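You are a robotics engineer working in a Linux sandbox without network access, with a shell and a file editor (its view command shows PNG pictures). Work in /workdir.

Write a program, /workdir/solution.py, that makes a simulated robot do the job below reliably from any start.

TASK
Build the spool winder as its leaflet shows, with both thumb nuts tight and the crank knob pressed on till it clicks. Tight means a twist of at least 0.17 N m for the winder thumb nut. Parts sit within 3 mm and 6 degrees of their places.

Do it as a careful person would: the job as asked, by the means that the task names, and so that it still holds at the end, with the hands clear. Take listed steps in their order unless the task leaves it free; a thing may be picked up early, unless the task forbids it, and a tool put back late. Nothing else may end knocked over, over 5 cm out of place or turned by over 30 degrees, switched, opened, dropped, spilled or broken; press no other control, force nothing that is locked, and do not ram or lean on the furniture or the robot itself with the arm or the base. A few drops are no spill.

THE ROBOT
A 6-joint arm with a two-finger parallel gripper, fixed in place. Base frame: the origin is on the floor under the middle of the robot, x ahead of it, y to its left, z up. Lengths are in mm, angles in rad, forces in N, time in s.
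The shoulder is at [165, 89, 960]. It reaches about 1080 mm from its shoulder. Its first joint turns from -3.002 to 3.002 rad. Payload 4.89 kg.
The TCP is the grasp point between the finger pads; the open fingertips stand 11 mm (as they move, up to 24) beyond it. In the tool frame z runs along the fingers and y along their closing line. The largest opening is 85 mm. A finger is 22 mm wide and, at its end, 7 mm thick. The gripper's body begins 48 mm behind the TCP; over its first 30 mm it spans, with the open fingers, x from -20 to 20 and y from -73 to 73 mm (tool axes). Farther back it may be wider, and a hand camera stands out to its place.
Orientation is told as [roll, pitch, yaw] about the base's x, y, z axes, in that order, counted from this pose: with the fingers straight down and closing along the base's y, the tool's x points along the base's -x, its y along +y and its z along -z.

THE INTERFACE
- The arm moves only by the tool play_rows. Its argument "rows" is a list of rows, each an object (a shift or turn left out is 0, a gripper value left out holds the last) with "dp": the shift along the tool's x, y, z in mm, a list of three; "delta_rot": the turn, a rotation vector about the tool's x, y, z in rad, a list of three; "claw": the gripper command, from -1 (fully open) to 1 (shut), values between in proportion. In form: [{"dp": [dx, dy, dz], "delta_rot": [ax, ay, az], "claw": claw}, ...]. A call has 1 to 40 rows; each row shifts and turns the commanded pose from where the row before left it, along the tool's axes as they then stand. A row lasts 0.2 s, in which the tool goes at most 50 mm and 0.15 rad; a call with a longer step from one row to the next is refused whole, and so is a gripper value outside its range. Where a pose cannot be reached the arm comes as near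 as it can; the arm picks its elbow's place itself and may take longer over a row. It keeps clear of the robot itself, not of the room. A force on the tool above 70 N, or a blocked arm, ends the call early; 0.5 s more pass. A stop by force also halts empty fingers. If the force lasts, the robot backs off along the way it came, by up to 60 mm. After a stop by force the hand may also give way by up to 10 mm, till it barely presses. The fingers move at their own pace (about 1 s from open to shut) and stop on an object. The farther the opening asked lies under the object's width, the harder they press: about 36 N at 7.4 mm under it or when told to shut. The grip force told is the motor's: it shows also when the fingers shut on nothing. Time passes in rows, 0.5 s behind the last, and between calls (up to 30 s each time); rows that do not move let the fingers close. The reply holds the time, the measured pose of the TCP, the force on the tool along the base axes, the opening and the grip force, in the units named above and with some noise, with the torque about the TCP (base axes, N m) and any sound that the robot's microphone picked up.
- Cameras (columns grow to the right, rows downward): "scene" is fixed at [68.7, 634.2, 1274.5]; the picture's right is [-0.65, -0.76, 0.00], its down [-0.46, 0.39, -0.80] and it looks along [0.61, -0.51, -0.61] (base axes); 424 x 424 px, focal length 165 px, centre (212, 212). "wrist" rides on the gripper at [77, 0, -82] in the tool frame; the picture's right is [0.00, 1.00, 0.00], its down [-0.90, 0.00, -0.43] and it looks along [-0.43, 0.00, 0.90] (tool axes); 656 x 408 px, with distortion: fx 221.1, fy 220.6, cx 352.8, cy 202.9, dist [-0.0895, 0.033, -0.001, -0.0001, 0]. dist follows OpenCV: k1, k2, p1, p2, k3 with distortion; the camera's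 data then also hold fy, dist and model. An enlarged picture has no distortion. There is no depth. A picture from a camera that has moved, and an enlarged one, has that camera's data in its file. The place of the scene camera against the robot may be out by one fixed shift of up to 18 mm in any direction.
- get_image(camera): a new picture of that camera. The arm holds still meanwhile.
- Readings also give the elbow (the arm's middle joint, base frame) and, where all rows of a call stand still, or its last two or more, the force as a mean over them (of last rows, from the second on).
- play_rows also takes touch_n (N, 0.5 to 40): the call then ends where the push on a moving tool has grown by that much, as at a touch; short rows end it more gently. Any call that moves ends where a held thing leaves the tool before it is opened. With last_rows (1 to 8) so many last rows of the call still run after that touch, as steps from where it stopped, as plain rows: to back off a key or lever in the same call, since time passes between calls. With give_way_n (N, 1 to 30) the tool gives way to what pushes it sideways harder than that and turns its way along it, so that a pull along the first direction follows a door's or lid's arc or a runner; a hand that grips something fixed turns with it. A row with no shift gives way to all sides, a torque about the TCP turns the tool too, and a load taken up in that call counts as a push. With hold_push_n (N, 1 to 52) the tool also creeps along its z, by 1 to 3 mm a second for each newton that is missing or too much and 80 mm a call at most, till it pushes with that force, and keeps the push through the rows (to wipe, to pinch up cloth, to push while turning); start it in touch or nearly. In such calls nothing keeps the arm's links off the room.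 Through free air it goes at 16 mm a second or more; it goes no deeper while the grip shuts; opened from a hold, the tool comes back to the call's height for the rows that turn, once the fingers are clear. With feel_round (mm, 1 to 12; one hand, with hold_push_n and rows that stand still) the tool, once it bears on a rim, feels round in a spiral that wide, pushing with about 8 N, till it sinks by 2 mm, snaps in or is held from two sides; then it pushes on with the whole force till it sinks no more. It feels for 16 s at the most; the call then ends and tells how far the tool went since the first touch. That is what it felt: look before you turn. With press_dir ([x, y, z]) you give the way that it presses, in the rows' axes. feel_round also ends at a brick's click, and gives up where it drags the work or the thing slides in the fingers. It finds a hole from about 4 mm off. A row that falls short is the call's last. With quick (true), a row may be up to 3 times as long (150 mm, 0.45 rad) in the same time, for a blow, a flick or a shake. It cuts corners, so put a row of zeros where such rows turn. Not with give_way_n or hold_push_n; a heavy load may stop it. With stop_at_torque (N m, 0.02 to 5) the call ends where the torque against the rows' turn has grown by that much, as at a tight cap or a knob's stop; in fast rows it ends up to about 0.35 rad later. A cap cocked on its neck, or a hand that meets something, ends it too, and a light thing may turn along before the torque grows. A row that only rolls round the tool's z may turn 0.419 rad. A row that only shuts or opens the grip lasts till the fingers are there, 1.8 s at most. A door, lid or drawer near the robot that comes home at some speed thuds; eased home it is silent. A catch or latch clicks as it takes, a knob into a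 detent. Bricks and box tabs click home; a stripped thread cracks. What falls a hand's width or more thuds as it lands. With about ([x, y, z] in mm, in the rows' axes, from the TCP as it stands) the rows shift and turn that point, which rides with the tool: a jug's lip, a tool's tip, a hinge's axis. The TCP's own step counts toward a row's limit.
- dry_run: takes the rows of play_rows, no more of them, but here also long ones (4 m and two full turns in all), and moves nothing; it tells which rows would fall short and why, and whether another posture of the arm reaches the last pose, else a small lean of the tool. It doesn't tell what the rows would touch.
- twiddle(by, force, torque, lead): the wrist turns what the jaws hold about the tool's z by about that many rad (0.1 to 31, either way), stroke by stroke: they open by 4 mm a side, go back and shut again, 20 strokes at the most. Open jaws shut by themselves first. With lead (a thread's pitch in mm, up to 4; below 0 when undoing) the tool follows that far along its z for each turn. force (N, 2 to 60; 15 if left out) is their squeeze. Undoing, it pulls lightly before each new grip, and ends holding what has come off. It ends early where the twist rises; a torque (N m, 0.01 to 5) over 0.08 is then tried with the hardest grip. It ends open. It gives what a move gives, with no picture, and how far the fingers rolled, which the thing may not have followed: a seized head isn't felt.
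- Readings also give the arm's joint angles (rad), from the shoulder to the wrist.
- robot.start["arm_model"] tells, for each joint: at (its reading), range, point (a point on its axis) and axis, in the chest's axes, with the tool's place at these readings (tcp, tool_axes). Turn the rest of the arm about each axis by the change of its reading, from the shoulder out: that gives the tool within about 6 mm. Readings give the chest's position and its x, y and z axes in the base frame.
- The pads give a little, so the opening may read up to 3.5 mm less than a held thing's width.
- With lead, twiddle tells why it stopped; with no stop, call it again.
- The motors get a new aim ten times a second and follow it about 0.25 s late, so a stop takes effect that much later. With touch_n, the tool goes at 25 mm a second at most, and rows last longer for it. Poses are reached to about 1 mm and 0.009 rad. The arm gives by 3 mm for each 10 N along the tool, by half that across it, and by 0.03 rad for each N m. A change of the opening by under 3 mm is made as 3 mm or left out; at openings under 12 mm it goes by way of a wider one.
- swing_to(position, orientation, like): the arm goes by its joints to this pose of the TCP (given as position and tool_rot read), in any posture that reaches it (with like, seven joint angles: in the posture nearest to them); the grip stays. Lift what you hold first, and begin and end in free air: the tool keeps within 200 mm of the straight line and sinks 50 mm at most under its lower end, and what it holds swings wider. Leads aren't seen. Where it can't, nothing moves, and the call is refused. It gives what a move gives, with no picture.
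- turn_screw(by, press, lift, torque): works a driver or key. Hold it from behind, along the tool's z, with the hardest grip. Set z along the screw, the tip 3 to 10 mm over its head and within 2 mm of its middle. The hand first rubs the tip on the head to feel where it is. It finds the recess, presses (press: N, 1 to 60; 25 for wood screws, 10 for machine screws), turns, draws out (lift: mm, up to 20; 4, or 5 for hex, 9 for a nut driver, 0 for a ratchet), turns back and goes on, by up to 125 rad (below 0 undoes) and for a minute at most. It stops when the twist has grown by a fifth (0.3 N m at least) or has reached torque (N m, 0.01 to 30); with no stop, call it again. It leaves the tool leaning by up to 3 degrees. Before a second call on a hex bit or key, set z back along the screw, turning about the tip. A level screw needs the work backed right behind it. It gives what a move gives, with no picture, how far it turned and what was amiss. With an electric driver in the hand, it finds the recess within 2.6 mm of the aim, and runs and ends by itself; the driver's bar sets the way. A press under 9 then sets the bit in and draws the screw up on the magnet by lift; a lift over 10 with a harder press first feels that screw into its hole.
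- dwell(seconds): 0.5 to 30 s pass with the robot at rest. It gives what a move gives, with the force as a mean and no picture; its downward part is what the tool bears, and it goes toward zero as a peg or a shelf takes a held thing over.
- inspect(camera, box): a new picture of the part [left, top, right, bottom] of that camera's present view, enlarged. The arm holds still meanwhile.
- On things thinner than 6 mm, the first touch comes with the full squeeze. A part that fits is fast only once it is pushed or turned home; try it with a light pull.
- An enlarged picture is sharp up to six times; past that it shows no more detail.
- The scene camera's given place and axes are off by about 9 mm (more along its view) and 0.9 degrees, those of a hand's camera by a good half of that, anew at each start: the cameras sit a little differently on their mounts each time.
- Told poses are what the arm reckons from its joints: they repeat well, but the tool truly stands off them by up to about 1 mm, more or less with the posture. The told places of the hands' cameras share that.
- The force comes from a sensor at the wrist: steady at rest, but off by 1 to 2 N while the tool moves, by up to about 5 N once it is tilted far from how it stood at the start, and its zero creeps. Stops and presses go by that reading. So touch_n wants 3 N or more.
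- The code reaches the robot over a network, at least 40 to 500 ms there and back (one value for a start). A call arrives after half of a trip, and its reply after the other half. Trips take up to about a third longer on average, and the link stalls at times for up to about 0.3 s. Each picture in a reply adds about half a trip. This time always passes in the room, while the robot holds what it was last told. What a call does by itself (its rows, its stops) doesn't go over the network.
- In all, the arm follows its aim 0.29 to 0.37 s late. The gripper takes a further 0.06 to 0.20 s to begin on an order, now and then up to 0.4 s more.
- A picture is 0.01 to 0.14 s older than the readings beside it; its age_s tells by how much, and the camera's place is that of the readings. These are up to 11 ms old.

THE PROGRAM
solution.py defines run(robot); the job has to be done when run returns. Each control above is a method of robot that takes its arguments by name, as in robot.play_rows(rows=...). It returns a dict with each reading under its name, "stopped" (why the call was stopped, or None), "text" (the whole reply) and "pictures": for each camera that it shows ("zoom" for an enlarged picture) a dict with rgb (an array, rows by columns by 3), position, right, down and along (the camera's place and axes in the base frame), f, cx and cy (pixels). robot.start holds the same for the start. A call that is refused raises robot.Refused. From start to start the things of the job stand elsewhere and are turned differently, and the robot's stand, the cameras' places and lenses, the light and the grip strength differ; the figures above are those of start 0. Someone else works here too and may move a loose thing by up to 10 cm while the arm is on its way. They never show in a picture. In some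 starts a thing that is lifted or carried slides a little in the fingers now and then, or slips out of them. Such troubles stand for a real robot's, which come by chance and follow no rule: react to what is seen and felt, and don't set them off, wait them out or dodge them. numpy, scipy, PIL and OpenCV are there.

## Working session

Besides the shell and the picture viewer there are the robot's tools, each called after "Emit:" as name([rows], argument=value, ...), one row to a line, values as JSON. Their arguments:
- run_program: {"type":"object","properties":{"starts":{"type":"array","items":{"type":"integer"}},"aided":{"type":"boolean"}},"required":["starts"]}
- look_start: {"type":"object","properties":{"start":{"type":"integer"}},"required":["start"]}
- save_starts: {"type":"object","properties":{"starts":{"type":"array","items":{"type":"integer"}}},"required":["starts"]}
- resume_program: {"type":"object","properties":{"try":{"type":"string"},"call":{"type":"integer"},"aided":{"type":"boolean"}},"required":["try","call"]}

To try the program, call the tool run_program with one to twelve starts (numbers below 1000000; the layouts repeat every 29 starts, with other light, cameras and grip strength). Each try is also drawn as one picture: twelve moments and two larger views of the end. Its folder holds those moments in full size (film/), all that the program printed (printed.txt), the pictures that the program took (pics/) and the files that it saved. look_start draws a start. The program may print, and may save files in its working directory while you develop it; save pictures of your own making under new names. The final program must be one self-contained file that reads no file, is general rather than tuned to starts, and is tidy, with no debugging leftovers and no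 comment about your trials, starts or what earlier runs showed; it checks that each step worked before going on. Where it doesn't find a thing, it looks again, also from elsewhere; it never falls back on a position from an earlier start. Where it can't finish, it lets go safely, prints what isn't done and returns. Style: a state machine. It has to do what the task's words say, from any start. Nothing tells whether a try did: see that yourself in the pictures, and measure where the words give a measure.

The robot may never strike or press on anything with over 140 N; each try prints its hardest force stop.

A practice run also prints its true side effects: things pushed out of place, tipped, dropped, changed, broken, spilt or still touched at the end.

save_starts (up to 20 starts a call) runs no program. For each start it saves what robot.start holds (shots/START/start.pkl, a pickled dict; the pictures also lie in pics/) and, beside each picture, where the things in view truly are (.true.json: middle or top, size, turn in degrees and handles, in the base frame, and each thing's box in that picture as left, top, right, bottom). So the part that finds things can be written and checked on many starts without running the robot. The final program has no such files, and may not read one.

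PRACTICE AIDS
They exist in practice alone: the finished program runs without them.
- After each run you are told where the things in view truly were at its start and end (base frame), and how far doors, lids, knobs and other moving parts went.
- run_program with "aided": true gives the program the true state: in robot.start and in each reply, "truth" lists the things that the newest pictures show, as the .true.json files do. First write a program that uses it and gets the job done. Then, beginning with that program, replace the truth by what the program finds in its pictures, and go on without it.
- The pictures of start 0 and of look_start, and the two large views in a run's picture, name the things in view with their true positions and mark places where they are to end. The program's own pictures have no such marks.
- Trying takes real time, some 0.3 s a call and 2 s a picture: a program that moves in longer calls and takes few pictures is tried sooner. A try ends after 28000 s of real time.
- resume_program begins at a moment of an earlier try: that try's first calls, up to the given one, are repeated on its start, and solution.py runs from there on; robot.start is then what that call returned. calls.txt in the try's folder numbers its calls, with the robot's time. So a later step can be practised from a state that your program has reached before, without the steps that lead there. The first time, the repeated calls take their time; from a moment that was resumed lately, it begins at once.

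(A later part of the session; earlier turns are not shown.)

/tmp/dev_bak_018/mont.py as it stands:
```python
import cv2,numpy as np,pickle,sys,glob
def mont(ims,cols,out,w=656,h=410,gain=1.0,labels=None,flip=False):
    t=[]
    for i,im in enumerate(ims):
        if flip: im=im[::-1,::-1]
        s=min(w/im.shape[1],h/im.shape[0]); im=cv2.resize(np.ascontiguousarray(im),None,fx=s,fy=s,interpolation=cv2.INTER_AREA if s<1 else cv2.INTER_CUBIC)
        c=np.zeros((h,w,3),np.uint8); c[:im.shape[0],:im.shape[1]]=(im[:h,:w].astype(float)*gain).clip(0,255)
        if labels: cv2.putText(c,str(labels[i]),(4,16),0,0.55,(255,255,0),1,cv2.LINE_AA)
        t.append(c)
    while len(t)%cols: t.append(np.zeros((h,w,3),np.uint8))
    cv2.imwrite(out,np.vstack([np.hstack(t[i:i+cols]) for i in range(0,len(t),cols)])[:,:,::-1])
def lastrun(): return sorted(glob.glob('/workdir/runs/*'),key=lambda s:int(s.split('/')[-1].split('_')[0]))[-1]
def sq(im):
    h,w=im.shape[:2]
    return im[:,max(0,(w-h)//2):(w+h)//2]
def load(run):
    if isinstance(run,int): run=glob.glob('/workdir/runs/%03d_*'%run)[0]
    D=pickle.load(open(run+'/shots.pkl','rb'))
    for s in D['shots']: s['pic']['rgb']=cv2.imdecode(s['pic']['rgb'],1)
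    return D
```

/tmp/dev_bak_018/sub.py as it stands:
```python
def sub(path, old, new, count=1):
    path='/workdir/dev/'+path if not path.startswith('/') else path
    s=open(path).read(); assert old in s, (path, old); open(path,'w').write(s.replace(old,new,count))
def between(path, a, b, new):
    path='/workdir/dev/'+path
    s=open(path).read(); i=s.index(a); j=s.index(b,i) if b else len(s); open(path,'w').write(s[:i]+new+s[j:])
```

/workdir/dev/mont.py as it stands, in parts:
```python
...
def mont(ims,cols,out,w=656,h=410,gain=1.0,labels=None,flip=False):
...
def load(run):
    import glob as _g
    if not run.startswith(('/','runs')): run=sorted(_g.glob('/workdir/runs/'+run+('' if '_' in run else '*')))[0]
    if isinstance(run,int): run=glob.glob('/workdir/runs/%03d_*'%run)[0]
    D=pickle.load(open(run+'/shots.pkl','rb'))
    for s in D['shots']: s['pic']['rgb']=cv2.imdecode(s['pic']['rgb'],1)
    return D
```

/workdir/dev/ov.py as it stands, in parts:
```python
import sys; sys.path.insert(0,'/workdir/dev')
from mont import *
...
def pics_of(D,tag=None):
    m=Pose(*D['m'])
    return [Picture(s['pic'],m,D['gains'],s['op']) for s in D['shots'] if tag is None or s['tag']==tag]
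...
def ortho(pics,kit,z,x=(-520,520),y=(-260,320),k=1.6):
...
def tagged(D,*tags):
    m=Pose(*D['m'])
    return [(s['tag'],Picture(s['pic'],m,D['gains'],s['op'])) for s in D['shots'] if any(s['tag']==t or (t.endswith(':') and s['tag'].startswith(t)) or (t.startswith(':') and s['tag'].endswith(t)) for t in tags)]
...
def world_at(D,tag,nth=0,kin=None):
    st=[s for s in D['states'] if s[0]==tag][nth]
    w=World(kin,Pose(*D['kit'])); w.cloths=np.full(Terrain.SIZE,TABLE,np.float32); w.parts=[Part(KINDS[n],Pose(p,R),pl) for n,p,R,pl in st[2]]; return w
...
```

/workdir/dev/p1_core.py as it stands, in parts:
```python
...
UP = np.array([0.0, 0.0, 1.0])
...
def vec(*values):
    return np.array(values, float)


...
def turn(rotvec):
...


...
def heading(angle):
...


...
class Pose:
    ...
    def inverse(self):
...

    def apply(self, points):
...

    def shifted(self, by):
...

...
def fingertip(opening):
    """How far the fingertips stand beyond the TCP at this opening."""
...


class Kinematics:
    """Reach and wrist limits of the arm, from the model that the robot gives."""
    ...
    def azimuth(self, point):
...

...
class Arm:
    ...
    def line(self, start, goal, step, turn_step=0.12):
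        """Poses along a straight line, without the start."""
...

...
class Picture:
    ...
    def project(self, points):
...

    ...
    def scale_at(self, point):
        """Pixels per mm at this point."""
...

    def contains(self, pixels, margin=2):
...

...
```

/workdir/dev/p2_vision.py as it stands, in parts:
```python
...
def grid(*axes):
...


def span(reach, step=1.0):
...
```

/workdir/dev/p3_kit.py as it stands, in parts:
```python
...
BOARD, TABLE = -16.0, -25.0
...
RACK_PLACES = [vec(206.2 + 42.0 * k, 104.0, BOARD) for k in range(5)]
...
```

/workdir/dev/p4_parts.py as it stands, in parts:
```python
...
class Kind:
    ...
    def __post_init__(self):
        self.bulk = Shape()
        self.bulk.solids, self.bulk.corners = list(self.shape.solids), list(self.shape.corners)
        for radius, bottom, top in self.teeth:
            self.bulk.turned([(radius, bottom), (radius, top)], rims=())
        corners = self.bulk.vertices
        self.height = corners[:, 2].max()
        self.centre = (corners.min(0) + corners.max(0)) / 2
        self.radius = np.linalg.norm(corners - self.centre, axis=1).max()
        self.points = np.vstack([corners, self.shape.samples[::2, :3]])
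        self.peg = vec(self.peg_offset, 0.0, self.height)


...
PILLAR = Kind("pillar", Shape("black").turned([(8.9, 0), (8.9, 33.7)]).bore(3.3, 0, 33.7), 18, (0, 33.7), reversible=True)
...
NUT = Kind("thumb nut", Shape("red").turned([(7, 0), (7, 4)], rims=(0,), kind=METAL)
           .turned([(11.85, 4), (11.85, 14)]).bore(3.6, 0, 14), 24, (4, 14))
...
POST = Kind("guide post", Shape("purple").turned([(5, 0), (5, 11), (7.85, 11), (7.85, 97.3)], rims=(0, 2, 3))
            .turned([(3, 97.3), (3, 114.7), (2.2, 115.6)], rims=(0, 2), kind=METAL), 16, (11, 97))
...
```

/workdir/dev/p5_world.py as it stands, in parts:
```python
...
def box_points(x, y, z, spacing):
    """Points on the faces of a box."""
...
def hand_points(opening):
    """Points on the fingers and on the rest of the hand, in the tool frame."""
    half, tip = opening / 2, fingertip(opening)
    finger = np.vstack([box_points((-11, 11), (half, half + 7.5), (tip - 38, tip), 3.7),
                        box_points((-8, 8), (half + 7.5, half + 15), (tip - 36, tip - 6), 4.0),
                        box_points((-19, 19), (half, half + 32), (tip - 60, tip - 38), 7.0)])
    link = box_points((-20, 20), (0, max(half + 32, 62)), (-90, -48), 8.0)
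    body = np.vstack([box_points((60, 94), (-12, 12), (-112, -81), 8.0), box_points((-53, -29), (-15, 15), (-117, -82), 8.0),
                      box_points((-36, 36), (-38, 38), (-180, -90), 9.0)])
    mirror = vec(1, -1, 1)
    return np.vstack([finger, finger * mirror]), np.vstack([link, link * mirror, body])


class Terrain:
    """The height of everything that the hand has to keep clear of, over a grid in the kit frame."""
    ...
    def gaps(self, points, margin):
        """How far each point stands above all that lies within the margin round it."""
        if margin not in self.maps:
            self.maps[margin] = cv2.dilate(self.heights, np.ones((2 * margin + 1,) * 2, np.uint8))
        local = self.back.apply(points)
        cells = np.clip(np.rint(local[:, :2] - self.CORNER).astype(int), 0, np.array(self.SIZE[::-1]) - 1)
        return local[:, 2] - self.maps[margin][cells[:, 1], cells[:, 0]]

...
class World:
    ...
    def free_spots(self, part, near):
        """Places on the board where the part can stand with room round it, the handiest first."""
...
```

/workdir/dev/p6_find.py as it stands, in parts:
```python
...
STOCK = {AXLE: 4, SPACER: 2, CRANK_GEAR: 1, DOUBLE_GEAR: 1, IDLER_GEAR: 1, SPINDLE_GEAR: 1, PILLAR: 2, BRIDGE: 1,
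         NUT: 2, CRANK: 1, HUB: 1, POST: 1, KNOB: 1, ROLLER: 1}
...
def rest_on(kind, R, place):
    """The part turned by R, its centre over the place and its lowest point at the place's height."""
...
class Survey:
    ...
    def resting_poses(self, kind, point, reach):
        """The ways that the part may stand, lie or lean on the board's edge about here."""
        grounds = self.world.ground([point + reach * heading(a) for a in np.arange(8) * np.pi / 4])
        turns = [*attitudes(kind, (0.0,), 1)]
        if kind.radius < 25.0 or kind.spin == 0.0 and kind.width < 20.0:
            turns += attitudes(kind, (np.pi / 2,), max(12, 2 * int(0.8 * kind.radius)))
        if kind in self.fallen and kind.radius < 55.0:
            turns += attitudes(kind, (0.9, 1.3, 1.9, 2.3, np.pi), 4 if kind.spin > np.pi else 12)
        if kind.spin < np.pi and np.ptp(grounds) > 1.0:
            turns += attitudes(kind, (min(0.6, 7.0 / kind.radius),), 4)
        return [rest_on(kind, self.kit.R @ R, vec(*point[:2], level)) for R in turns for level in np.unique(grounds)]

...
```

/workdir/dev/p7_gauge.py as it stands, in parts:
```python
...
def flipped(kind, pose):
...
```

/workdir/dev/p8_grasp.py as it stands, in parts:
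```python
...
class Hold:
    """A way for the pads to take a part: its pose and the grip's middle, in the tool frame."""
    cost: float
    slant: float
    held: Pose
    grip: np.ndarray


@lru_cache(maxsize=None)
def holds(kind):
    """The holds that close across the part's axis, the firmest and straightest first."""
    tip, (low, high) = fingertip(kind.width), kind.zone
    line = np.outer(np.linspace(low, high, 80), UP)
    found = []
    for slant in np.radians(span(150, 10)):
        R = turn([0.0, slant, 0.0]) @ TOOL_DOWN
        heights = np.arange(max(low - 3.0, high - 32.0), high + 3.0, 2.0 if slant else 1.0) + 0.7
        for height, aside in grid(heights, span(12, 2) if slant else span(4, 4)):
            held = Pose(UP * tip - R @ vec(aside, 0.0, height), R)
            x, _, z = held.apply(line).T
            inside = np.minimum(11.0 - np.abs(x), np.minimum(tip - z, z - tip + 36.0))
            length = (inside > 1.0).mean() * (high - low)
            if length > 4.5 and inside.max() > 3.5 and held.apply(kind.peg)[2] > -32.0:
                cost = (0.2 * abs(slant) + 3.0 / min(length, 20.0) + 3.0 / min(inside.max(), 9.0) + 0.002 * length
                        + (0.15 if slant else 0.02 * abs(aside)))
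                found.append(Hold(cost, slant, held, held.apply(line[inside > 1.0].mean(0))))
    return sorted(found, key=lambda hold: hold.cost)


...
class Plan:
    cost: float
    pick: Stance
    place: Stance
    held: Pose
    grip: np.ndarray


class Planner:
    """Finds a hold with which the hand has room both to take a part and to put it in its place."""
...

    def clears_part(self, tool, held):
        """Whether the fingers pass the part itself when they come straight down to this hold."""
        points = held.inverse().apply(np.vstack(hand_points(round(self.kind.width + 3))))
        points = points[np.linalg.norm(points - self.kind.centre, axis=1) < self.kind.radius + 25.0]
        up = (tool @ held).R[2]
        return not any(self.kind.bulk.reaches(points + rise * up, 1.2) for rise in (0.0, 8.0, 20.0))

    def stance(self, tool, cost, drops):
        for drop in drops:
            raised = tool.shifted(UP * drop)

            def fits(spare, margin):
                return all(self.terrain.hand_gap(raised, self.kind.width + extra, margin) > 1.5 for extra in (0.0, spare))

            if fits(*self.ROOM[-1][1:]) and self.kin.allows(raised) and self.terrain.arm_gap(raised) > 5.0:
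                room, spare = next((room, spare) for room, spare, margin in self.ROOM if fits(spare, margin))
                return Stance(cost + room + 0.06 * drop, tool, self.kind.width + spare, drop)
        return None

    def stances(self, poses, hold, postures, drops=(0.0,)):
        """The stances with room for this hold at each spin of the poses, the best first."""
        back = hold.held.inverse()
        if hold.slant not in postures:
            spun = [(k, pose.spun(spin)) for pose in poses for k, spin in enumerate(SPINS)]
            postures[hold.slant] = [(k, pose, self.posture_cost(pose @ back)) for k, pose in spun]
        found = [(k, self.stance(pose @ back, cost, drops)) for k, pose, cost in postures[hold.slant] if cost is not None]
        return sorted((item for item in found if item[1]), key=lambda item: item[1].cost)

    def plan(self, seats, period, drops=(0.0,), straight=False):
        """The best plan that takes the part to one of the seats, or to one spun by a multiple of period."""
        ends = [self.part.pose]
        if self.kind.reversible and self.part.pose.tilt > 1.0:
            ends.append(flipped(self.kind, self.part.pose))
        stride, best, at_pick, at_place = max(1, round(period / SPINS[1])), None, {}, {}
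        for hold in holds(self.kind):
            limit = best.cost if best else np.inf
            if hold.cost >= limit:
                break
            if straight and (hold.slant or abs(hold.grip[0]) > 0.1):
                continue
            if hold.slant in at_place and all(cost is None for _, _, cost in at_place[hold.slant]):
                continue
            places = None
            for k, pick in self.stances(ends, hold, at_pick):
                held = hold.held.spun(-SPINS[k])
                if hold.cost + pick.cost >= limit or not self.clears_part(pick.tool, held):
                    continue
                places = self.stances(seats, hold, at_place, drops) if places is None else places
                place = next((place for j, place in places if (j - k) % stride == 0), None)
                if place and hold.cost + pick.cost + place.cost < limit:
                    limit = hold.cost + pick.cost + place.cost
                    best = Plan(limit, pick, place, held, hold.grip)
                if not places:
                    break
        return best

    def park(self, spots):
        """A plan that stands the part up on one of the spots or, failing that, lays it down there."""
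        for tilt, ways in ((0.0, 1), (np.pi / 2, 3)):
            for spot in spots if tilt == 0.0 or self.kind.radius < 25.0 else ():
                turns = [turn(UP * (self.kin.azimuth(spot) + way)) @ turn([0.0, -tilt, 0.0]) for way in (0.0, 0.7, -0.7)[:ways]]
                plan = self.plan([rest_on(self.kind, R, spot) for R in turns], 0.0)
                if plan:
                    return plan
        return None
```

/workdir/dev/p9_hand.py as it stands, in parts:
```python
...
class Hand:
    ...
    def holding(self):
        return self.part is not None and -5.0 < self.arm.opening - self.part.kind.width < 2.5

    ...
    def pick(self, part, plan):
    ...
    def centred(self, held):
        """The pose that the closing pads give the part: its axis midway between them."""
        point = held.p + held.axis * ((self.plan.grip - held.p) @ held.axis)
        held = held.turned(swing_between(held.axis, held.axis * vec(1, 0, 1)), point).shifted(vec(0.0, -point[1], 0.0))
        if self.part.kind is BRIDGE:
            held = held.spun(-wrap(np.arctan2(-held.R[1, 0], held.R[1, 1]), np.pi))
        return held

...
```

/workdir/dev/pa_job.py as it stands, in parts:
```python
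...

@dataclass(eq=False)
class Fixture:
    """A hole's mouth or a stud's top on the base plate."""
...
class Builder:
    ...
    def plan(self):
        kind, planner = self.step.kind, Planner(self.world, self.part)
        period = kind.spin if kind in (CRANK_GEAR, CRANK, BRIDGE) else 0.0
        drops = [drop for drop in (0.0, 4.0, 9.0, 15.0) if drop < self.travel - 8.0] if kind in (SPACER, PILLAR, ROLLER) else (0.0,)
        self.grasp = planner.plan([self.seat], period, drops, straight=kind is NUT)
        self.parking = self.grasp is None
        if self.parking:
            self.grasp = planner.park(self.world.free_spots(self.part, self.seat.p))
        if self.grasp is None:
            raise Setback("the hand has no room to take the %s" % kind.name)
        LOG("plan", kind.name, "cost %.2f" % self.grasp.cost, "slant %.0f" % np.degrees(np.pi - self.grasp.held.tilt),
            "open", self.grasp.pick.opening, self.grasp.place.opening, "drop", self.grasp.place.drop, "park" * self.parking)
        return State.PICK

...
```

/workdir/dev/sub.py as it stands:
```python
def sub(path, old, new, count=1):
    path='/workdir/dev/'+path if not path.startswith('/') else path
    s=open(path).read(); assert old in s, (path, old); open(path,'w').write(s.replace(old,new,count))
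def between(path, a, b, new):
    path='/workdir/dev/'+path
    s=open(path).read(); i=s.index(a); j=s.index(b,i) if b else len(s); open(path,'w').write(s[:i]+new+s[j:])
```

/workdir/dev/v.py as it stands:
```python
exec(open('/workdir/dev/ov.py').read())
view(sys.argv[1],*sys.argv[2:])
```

View /tmp/v.png

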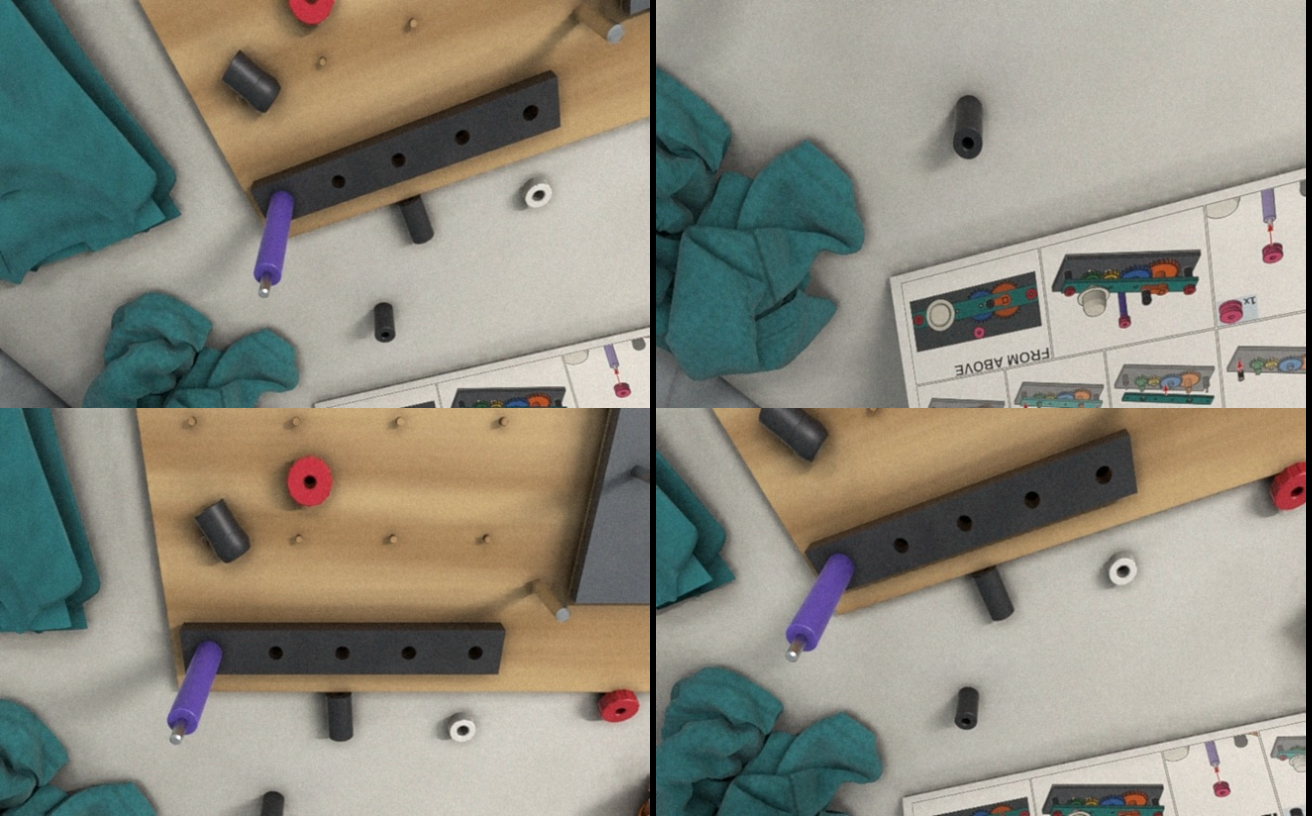

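```bash
cd /workdir
cat > /tmp/ed.py <<'E'
import sys; sys.path.insert(0,'/workdir/dev')
from sub import *
# ---- planner: end holds
sub('p8_grasp.py','''    held: Pose
    grip: np.ndarray


@lru_cache''','''    held: Pose
    grip: np.ndarray
    width: float


@lru_cache''')
sub('p8_grasp.py','held.apply(line[inside > 1.0].mean(0))))','held.apply(line[inside > 1.0].mean(0)), kind.width))')
sub('p8_grasp.py','''@dataclass
class Stance:''','''@lru_cache(maxsize=None)
def end_holds(kind):
    """The holds that take a lying part by its two ends."""
    tip, R = fingertip(kind.height), turn([-np.pi / 2, 0.0, 0.0])
    found = []
    for depth, aside in grid(np.arange(-0.5, kind.width / 2 - 1.0), span(9, 3)):
        grip = vec(aside, 0.0, tip - depth)
        found.append(Hold(6.0 / (depth + 4.0) + 0.04 * abs(aside), None, Pose(grip - R @ kind.centre, R), grip, kind.height))
    return sorted(found, key=lambda hold: hold.cost)


@dataclass
class Stance:''')
sub('p8_grasp.py','''    place: Stance
    held: Pose
    grip: np.ndarray
''','''    place: Stance
    held: Pose
    hold: Hold
''')
sub('p8_grasp.py','def clears_part(self, tool, held):','def clears_part(self, tool, held, width):')
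sub('p8_grasp.py','round(self.kind.width + 3)','round(width + 3)')
sub('p8_grasp.py','def stance(self, tool, cost, drops):','def stance(self, tool, width, cost, drops):')
sub('p8_grasp.py','raised, self.kind.width + extra','raised, width + extra')
sub('p8_grasp.py','tool, self.kind.width + spare, drop','tool, width + spare, drop')
sub('p8_grasp.py','found = [(k, self.stance(pose @ back, cost, drops)) for k, pose, cost in postures[hold.slant] if cost is not None]','''found = [(k, self.stance(pose @ back, hold.width, cost, drops))
                 for k, pose, cost in postures[hold.slant] if cost is not None]''')
sub('p8_grasp.py','def plan(self, seats, period, drops=(0.0,), straight=False):','def plan(self, choice, seats, period=0.0, drops=(0.0,)):')
sub('p8_grasp.py','"""The best plan that takes the part to one of the seats, or to one spun by a multiple of period."""','"""The best plan, with a hold of this choice, to one of the seats or to one spun by a multiple of period."""')
sub('p8_grasp.py','for hold in holds(self.kind):','for hold in choice:')
sub('p8_grasp.py','''            if straight and (hold.slant or abs(hold.grip[0]) > 0.1):
                continue
''','')
sub('p8_grasp.py','self.clears_part(pick.tool, held)','self.clears_part(pick.tool, held, hold.width)')
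sub('p8_grasp.py','held, hold.grip)','held, hold)')
between('p8_grasp.py','    def park(self',None,'''    def park(self, spots):
        """A plan that stands the part up on one of the spots or, failing that, lays it down there."""
        kind = self.kind
        ways = [(holds(kind), 0.0)] * kind.stands + [(holds(kind), np.pi / 2)] * kind.lies
        if kind.lies and kind.height < 60.0 and self.part.pose.tilt > 1.0:
            ways.append((end_holds(kind), np.pi / 2))
        for choice, tilt in ways:
            for spot in spots:
                turns = [turn(UP * (self.kin.azimuth(spot) + way)) @ turn([0.0, -tilt, 0.0])
                         for way in ((0.0, 0.7, -0.7) if tilt else (0.0,))]
                plan = self.plan(choice, [rest_on(kind, R, spot) for R in turns])
                if plan:
                    return plan
        return None
''')
sub('p4_parts.py','''        self.peg = vec(''','''        self.stands = self.height < 3.0 * self.width or self.radius > 100.0 or bool(self.teeth)
        self.lies = self.radius < 25.0 or not self.stands
        self.peg = vec(''')
sub('p6_find.py','if kind.radius < 25.0 or kind.spin == 0.0 and kind.width < 20.0:','if kind.lies:')
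sub('p9_hand.py','self.part.kind.width < 2.5','self.plan.hold.width < 2.5')
sub('p9_hand.py','self.plan.grip','self.plan.hold.grip',9)
sub('p9_hand.py','''        """The pose that the closing pads give the part: its axis midway between them."""
''','''        """The pose that the closing pads give the part: midway between them."""
        if self.plan.hold.slant is None:
            return held.shifted(vec(0.0, -held.apply(self.part.kind.centre)[1], 0.0))
''')
sub('pa_job.py','''        self.grasp = planner.plan([self.seat], period, drops, straight=kind is NUT)
''','''        self.grasp = planner.plan(holds(kind), [self.seat], period, drops)
''')
sub('pa_job.py','"slant %.0f" % np.degrees(np.pi - self.grasp.held.tilt),','"slant %.0f" % np.degrees(np.pi - self.grasp.held.tilt), "lean %.0f %.0f" % tuple(np.degrees(np.pi - s.tool.tilt) for s in (self.grasp.pick, self.grasp.place)), "ends" * (self.grasp.hold.slant is None),')
E
python3 /tmp/ed.py
cat > /tmp/t.py <<'E'
exec(open('/workdir/dev/ov.py').read())
for run,st in (('021_start3','11'),('021_start4','10')):
    D=load(run); kin=Kinematics(D['snaps'][0]['start']); w=world_at(D,st+':PLAN',kin=kin)
    import zlib; w.cloths=np.frombuffer(zlib.decompress(D['snaps'][0]['cloths']),np.uint8).reshape(Terrain.SIZE).astype(np.float32)+TABLE
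    for p in w.parts:
        if p.kind is PILLAR and not p.placed and p.pose.tilt>1:
            print(w.kit.inverse().apply(p.centre).round(), (w.kit.R.T@p.pose.axis).round(2))
            t=time.time(); pl=Planner(w,p).park(w.free_spots(p,w.kit.p))
            print(pl and (pl.cost,pl.hold.slant,pl.hold.grip,np.degrees(np.pi-pl.pick.tool.tilt),pl.pick.opening),time.time()-t)
print([(k.name,k.stands,k.lies) for k in STOCK])
E
OMP_NUM_THREADS=1 python3 /tmp/t.py
```

```text
[379. 162. -16.] [-0.01 -1.    0.02]Traceback (most recent call last):
  File "/tmp/t.py", line 8, in <module>
    t=time.time(); pl=Planner(w,p).park(w.free_spots(p,w.kit.p))
                      ~~~~~~~~~~~~~~~~~^^^^^^^^^^^^^^^^^^^^^^^^^
  File "/workdir/dev/p8_grasp.py", line 143, in park
    ways = [(holds(kind), 0.0)] * kind.stands + [(holds(kind), np.pi / 2)] * kind.lies
           ~~~~~~~~~~~~~~~~~~~~~^~~~~~~~~~~~~
TypeError: can't multiply sequence by non-int of type 'numpy.bool'
```

```bash
cd /workdir; python3 - <<'E'
import sys; sys.path.insert(0,'/workdir/dev')
from sub import *
sub('p8_grasp.py','''        ways = [(holds(kind), 0.0)] * kind.stands + [(holds(kind), np.pi / 2)] * kind.lies
''','''        ways = [(holds(kind), tilt) for tilt, rests in ((0.0, kind.stands), (np.pi / 2, kind.lies)) if rests]
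''')
E
OMP_NUM_THREADS=1 python3 /tmp/t.py; python3 dev/v.py 021_start3 11:LOCATE >/dev/null; cat > /tmp/t2.py <<'E'
exec(open('/workdir/dev/ov.py').read())
ims=[]
for run in ('021_start3','021_start4'):
    D=load(run); P=pics_of(D,'-1:SURVEY'); ims.append(ortho(P,Pose(*D['kit']),-16,x=(150,560),y=(-20,330),k=1.6))
mont(ims,2,'/tmp/v.png',656,560)
E
python3 /tmp/t2.py
```

```text
[379. 162. -16.] [-0.01 -1.    0.02]
None 13.562288522720337
[353. 157. -15.] [-0.03 -1.    0.03]
None 9.762035369873047
[('axle', False, True), ('spacer', np.True_, np.True_), ('crank gear', np.True_, False), ('double gear', np.True_, False), ('idler gear', np.True_, False), ('spindle gear', np.True_, False), ('pillar', np.True_, np.True_), ('bridge', np.True_, False), ('thumb nut', np.True_, np.True_), ('crank', np.True_, False), ('spool hub', np.True_, False), ('guide post', False, True), ('crank knob', np.True_, np.True_), ('guide roller', np.True_, np.True_)]
```

View /tmp/v.png

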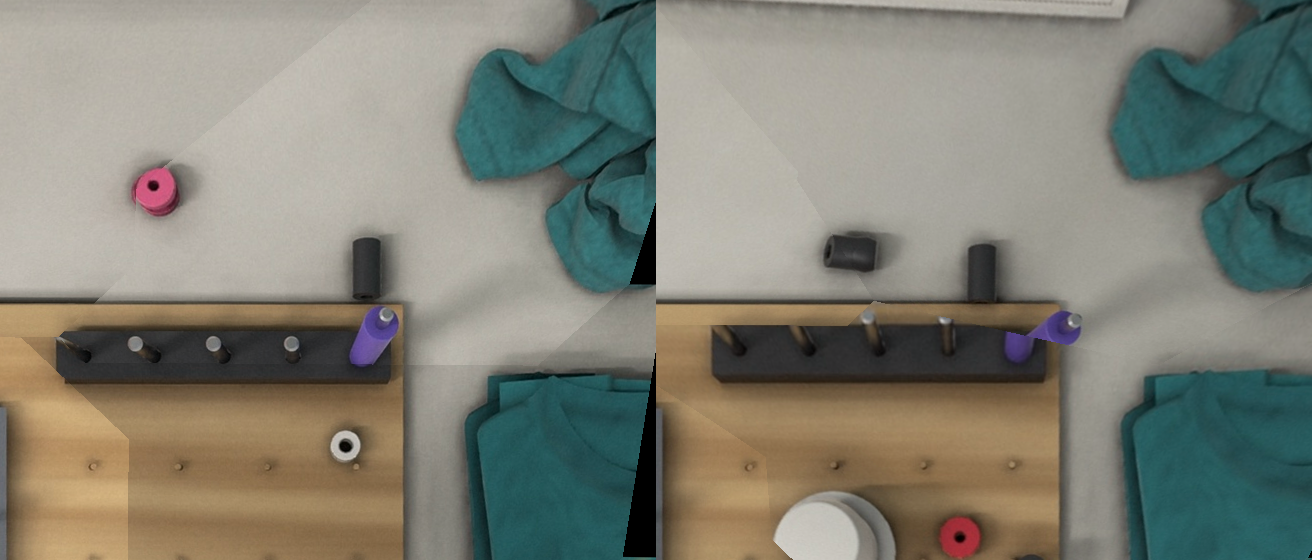

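```bash
cd /workdir; python3 - <<'E'
import sys; sys.path.insert(0,'/workdir/dev')
from sub import *
between('p5_world.py','    body = np.vstack([box_points((60','    mirror = vec','''    barrel = [radius * heading(a) + UP * z for z in np.arange(-180, -89, 9) for a in np.arange(28) * np.pi / 14
              for radius in ((38.0,) if z < -90 else (20.0, 29.0, 38.0))]
    body = np.vstack([box_points((60, 94), (-12, 12), (-112, -81), 8.0), box_points((36, 60), (-12, 12), (-115, -95), 8.0),
                      box_points((-53, -29), (-15, 15), (-117, -82), 8.0), barrel])
''')
sub('p5_world.py','''            self.maps[margin] = cv2.dilate(self.heights, np.ones((2 * margin + 1,) * 2, np.uint8))''','''            outline = cv2.MORPH_ELLIPSE if 1 < margin <= self.ROOMY else cv2.MORPH_RECT
            self.maps[margin] = cv2.dilate(self.heights, cv2.getStructuringElement(outline, (2 * margin + 1,) * 2))''')
E
cat > /tmp/t.py <<'E'
exec(open('/workdir/dev/ov.py').read())
for run,st in (('021_start3','11'),('021_start4','10')):
    D=load(run); kin=Kinematics(D['snaps'][0]['start']); w=world_at(D,st+':PLAN',kin=kin)
    import zlib; w.cloths=np.frombuffer(zlib.decompress(D['snaps'][0]['cloths']),np.uint8).reshape(Terrain.SIZE).astype(np.float32)+TABLE
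    for p in w.parts:
        if p.kind is PILLAR and not p.placed and p.pose.tilt>1:
          for drop in (0,1):
            if drop: w.parts=[q for q in w.parts if q.kind is not POST]
            t=time.time(); P=Planner(w,p); post={}; n=0; best=None
            for h in holds(PILLAR):
                s=P.stances([p.pose,flipped(PILLAR,p.pose)],h,post)
                if s: n+=1; best=best or (round(h.cost,2),np.degrees(h.slant),round(s[0][1].cost,2),np.degrees(np.pi-s[0][1].tool.tilt).round())
            print(run,drop,n,len(holds(PILLAR)),best,round(time.time()-t,1), {int(np.degrees(k)):sum(c is not None for _,_,c in v) for k,v in post.items() if any(c is not None for _,_,c in v)})
E
OMP_NUM_THREADS=1 python3 /tmp/t.py
```

```text
021_start3 0 0 3553 None 2.0 {-29: 4, 29: 4, -40: 5, 40: 5, -50: 5, 50: 5, -59: 5, 59: 5, -70: 4, 70: 4, -80: 5, 80: 5, -90: 4, 90: 4, -100: 4, 100: 4, -110: 4, 110: 4, -119: 5, 119: 5, -130: 5, 130: 5, -140: 5, 140: 5, -150: 4, 150: 4}
021_start3 1 242 3553 (np.float64(1.21), np.float64(-59.99999999999999), np.float64(1.04), np.float64(29.0)) 2.0 {-29: 4, 29: 4, -40: 5, 40: 5, -50: 5, 50: 5, -59: 5, 59: 5, -70: 4, 70: 4, -80: 5, 80: 5, -90: 4, 90: 4, -100: 4, 100: 4, -110: 4, 110: 4, -119: 5, 119: 5, -130: 5, 130: 5, -140: 5, 140: 5, -150: 4, 150: 4}
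021_start4 0 0 3553 None 1.2 {-29: 4, 29: 4, -40: 5, 40: 5, -50: 4, 50: 4, -59: 3, 59: 3, -70: 2, 70: 2, -80: 1, 80: 1, -90: 1, 90: 1, -100: 2, 100: 2, -110: 2, 110: 2, -119: 3, 119: 3, -130: 4, 130: 4, -140: 5, 140: 5, -150: 4, 150: 4}
021_start4 1 158 3553 (np.float64(1.14), np.float64(-59.99999999999999), np.float64(0.14), np.float64(28.0)) 1.4 {-29: 4, 29: 4, -40: 5, 40: 5, -50: 4, 50: 4, -59: 3, 59: 3, -70: 2, 70: 2, -80: 1, 80: 1, -90: 1, 90: 1, -100: 2, 100: 2, -110: 2, 110: 2, -119: 3, 119: 3, -130: 4, 130: 4, -140: 5, 140: 5, -150: 4, 150: 4}
```

```bash
cd /workdir; cat > /tmp/t2.py <<'E'
exec(open('/workdir/dev/ov.py').read())
D=load('018_start0'); kit=Pose(*D['kit']); ims=[]
for t,p in tagged(D,'17:','18:','19:'):
    q=p.project(kit.apply([RACK_PLACES[4]+UP*14,RACK_PLACES[3]+UP*14]))
    if p.contains(q,10).all() and t!='17:LOCATE' and t!='17:PICK':
        ims.append((p.scale_at(kit.apply(RACK_PLACES[4])),t,ortho([p],kit,BOARD+14,x=(270,400),y=(80,130),k=6)))
ims.sort(key=lambda a:-a[0]); print([(round(a,1),t) for a,t,_ in ims])
mont([(i[2].astype(float)*2).clip(0,255).astype(np.uint8) for i in ims[:2]],1,'/tmp/v.png',780,300)
E
python3 /tmp/t2.py
```

```text
[]Traceback (most recent call last):
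  File "/tmp/t2.py", line 8, in <module>
    mont([(i[2].astype(float)*2).clip(0,255).astype(np.uint8) for i in ims[:2]],1,'/tmp/v.png',780,300)
    ~~~~^^^^^^^^^^^^^^^^^^^^^^^^^^^^^^^^^^^^^^^^^^^^^^^^^^^^^^^^^^^^^^^^^^^^^^^^^^^^^^^^^^^^^^^^^^^^^^^
  File "/workdir/dev/mont.py", line 11, in mont
    cv2.imwrite(out,np.vstack([np.hstack(t[i:i+cols]) for i in range(0,len(t),cols)])[:,:,::-1])
                    ~~~~~~~~~^^^^^^^^^^^^^^^^^^^^^^^^^^^^^^^^^^^^^^^^^^^^^^^^^^^^^^^^
    return _nx.concatenate(arrs, 0, dtype=dtype, casting=casting)
           ~~~~~~~~~~~~~~~^^^^^^^^^^^^^^^^^^^^^^^^^^^^^^^^^^^^^^^
ValueError: need at least one array to concatenate
```

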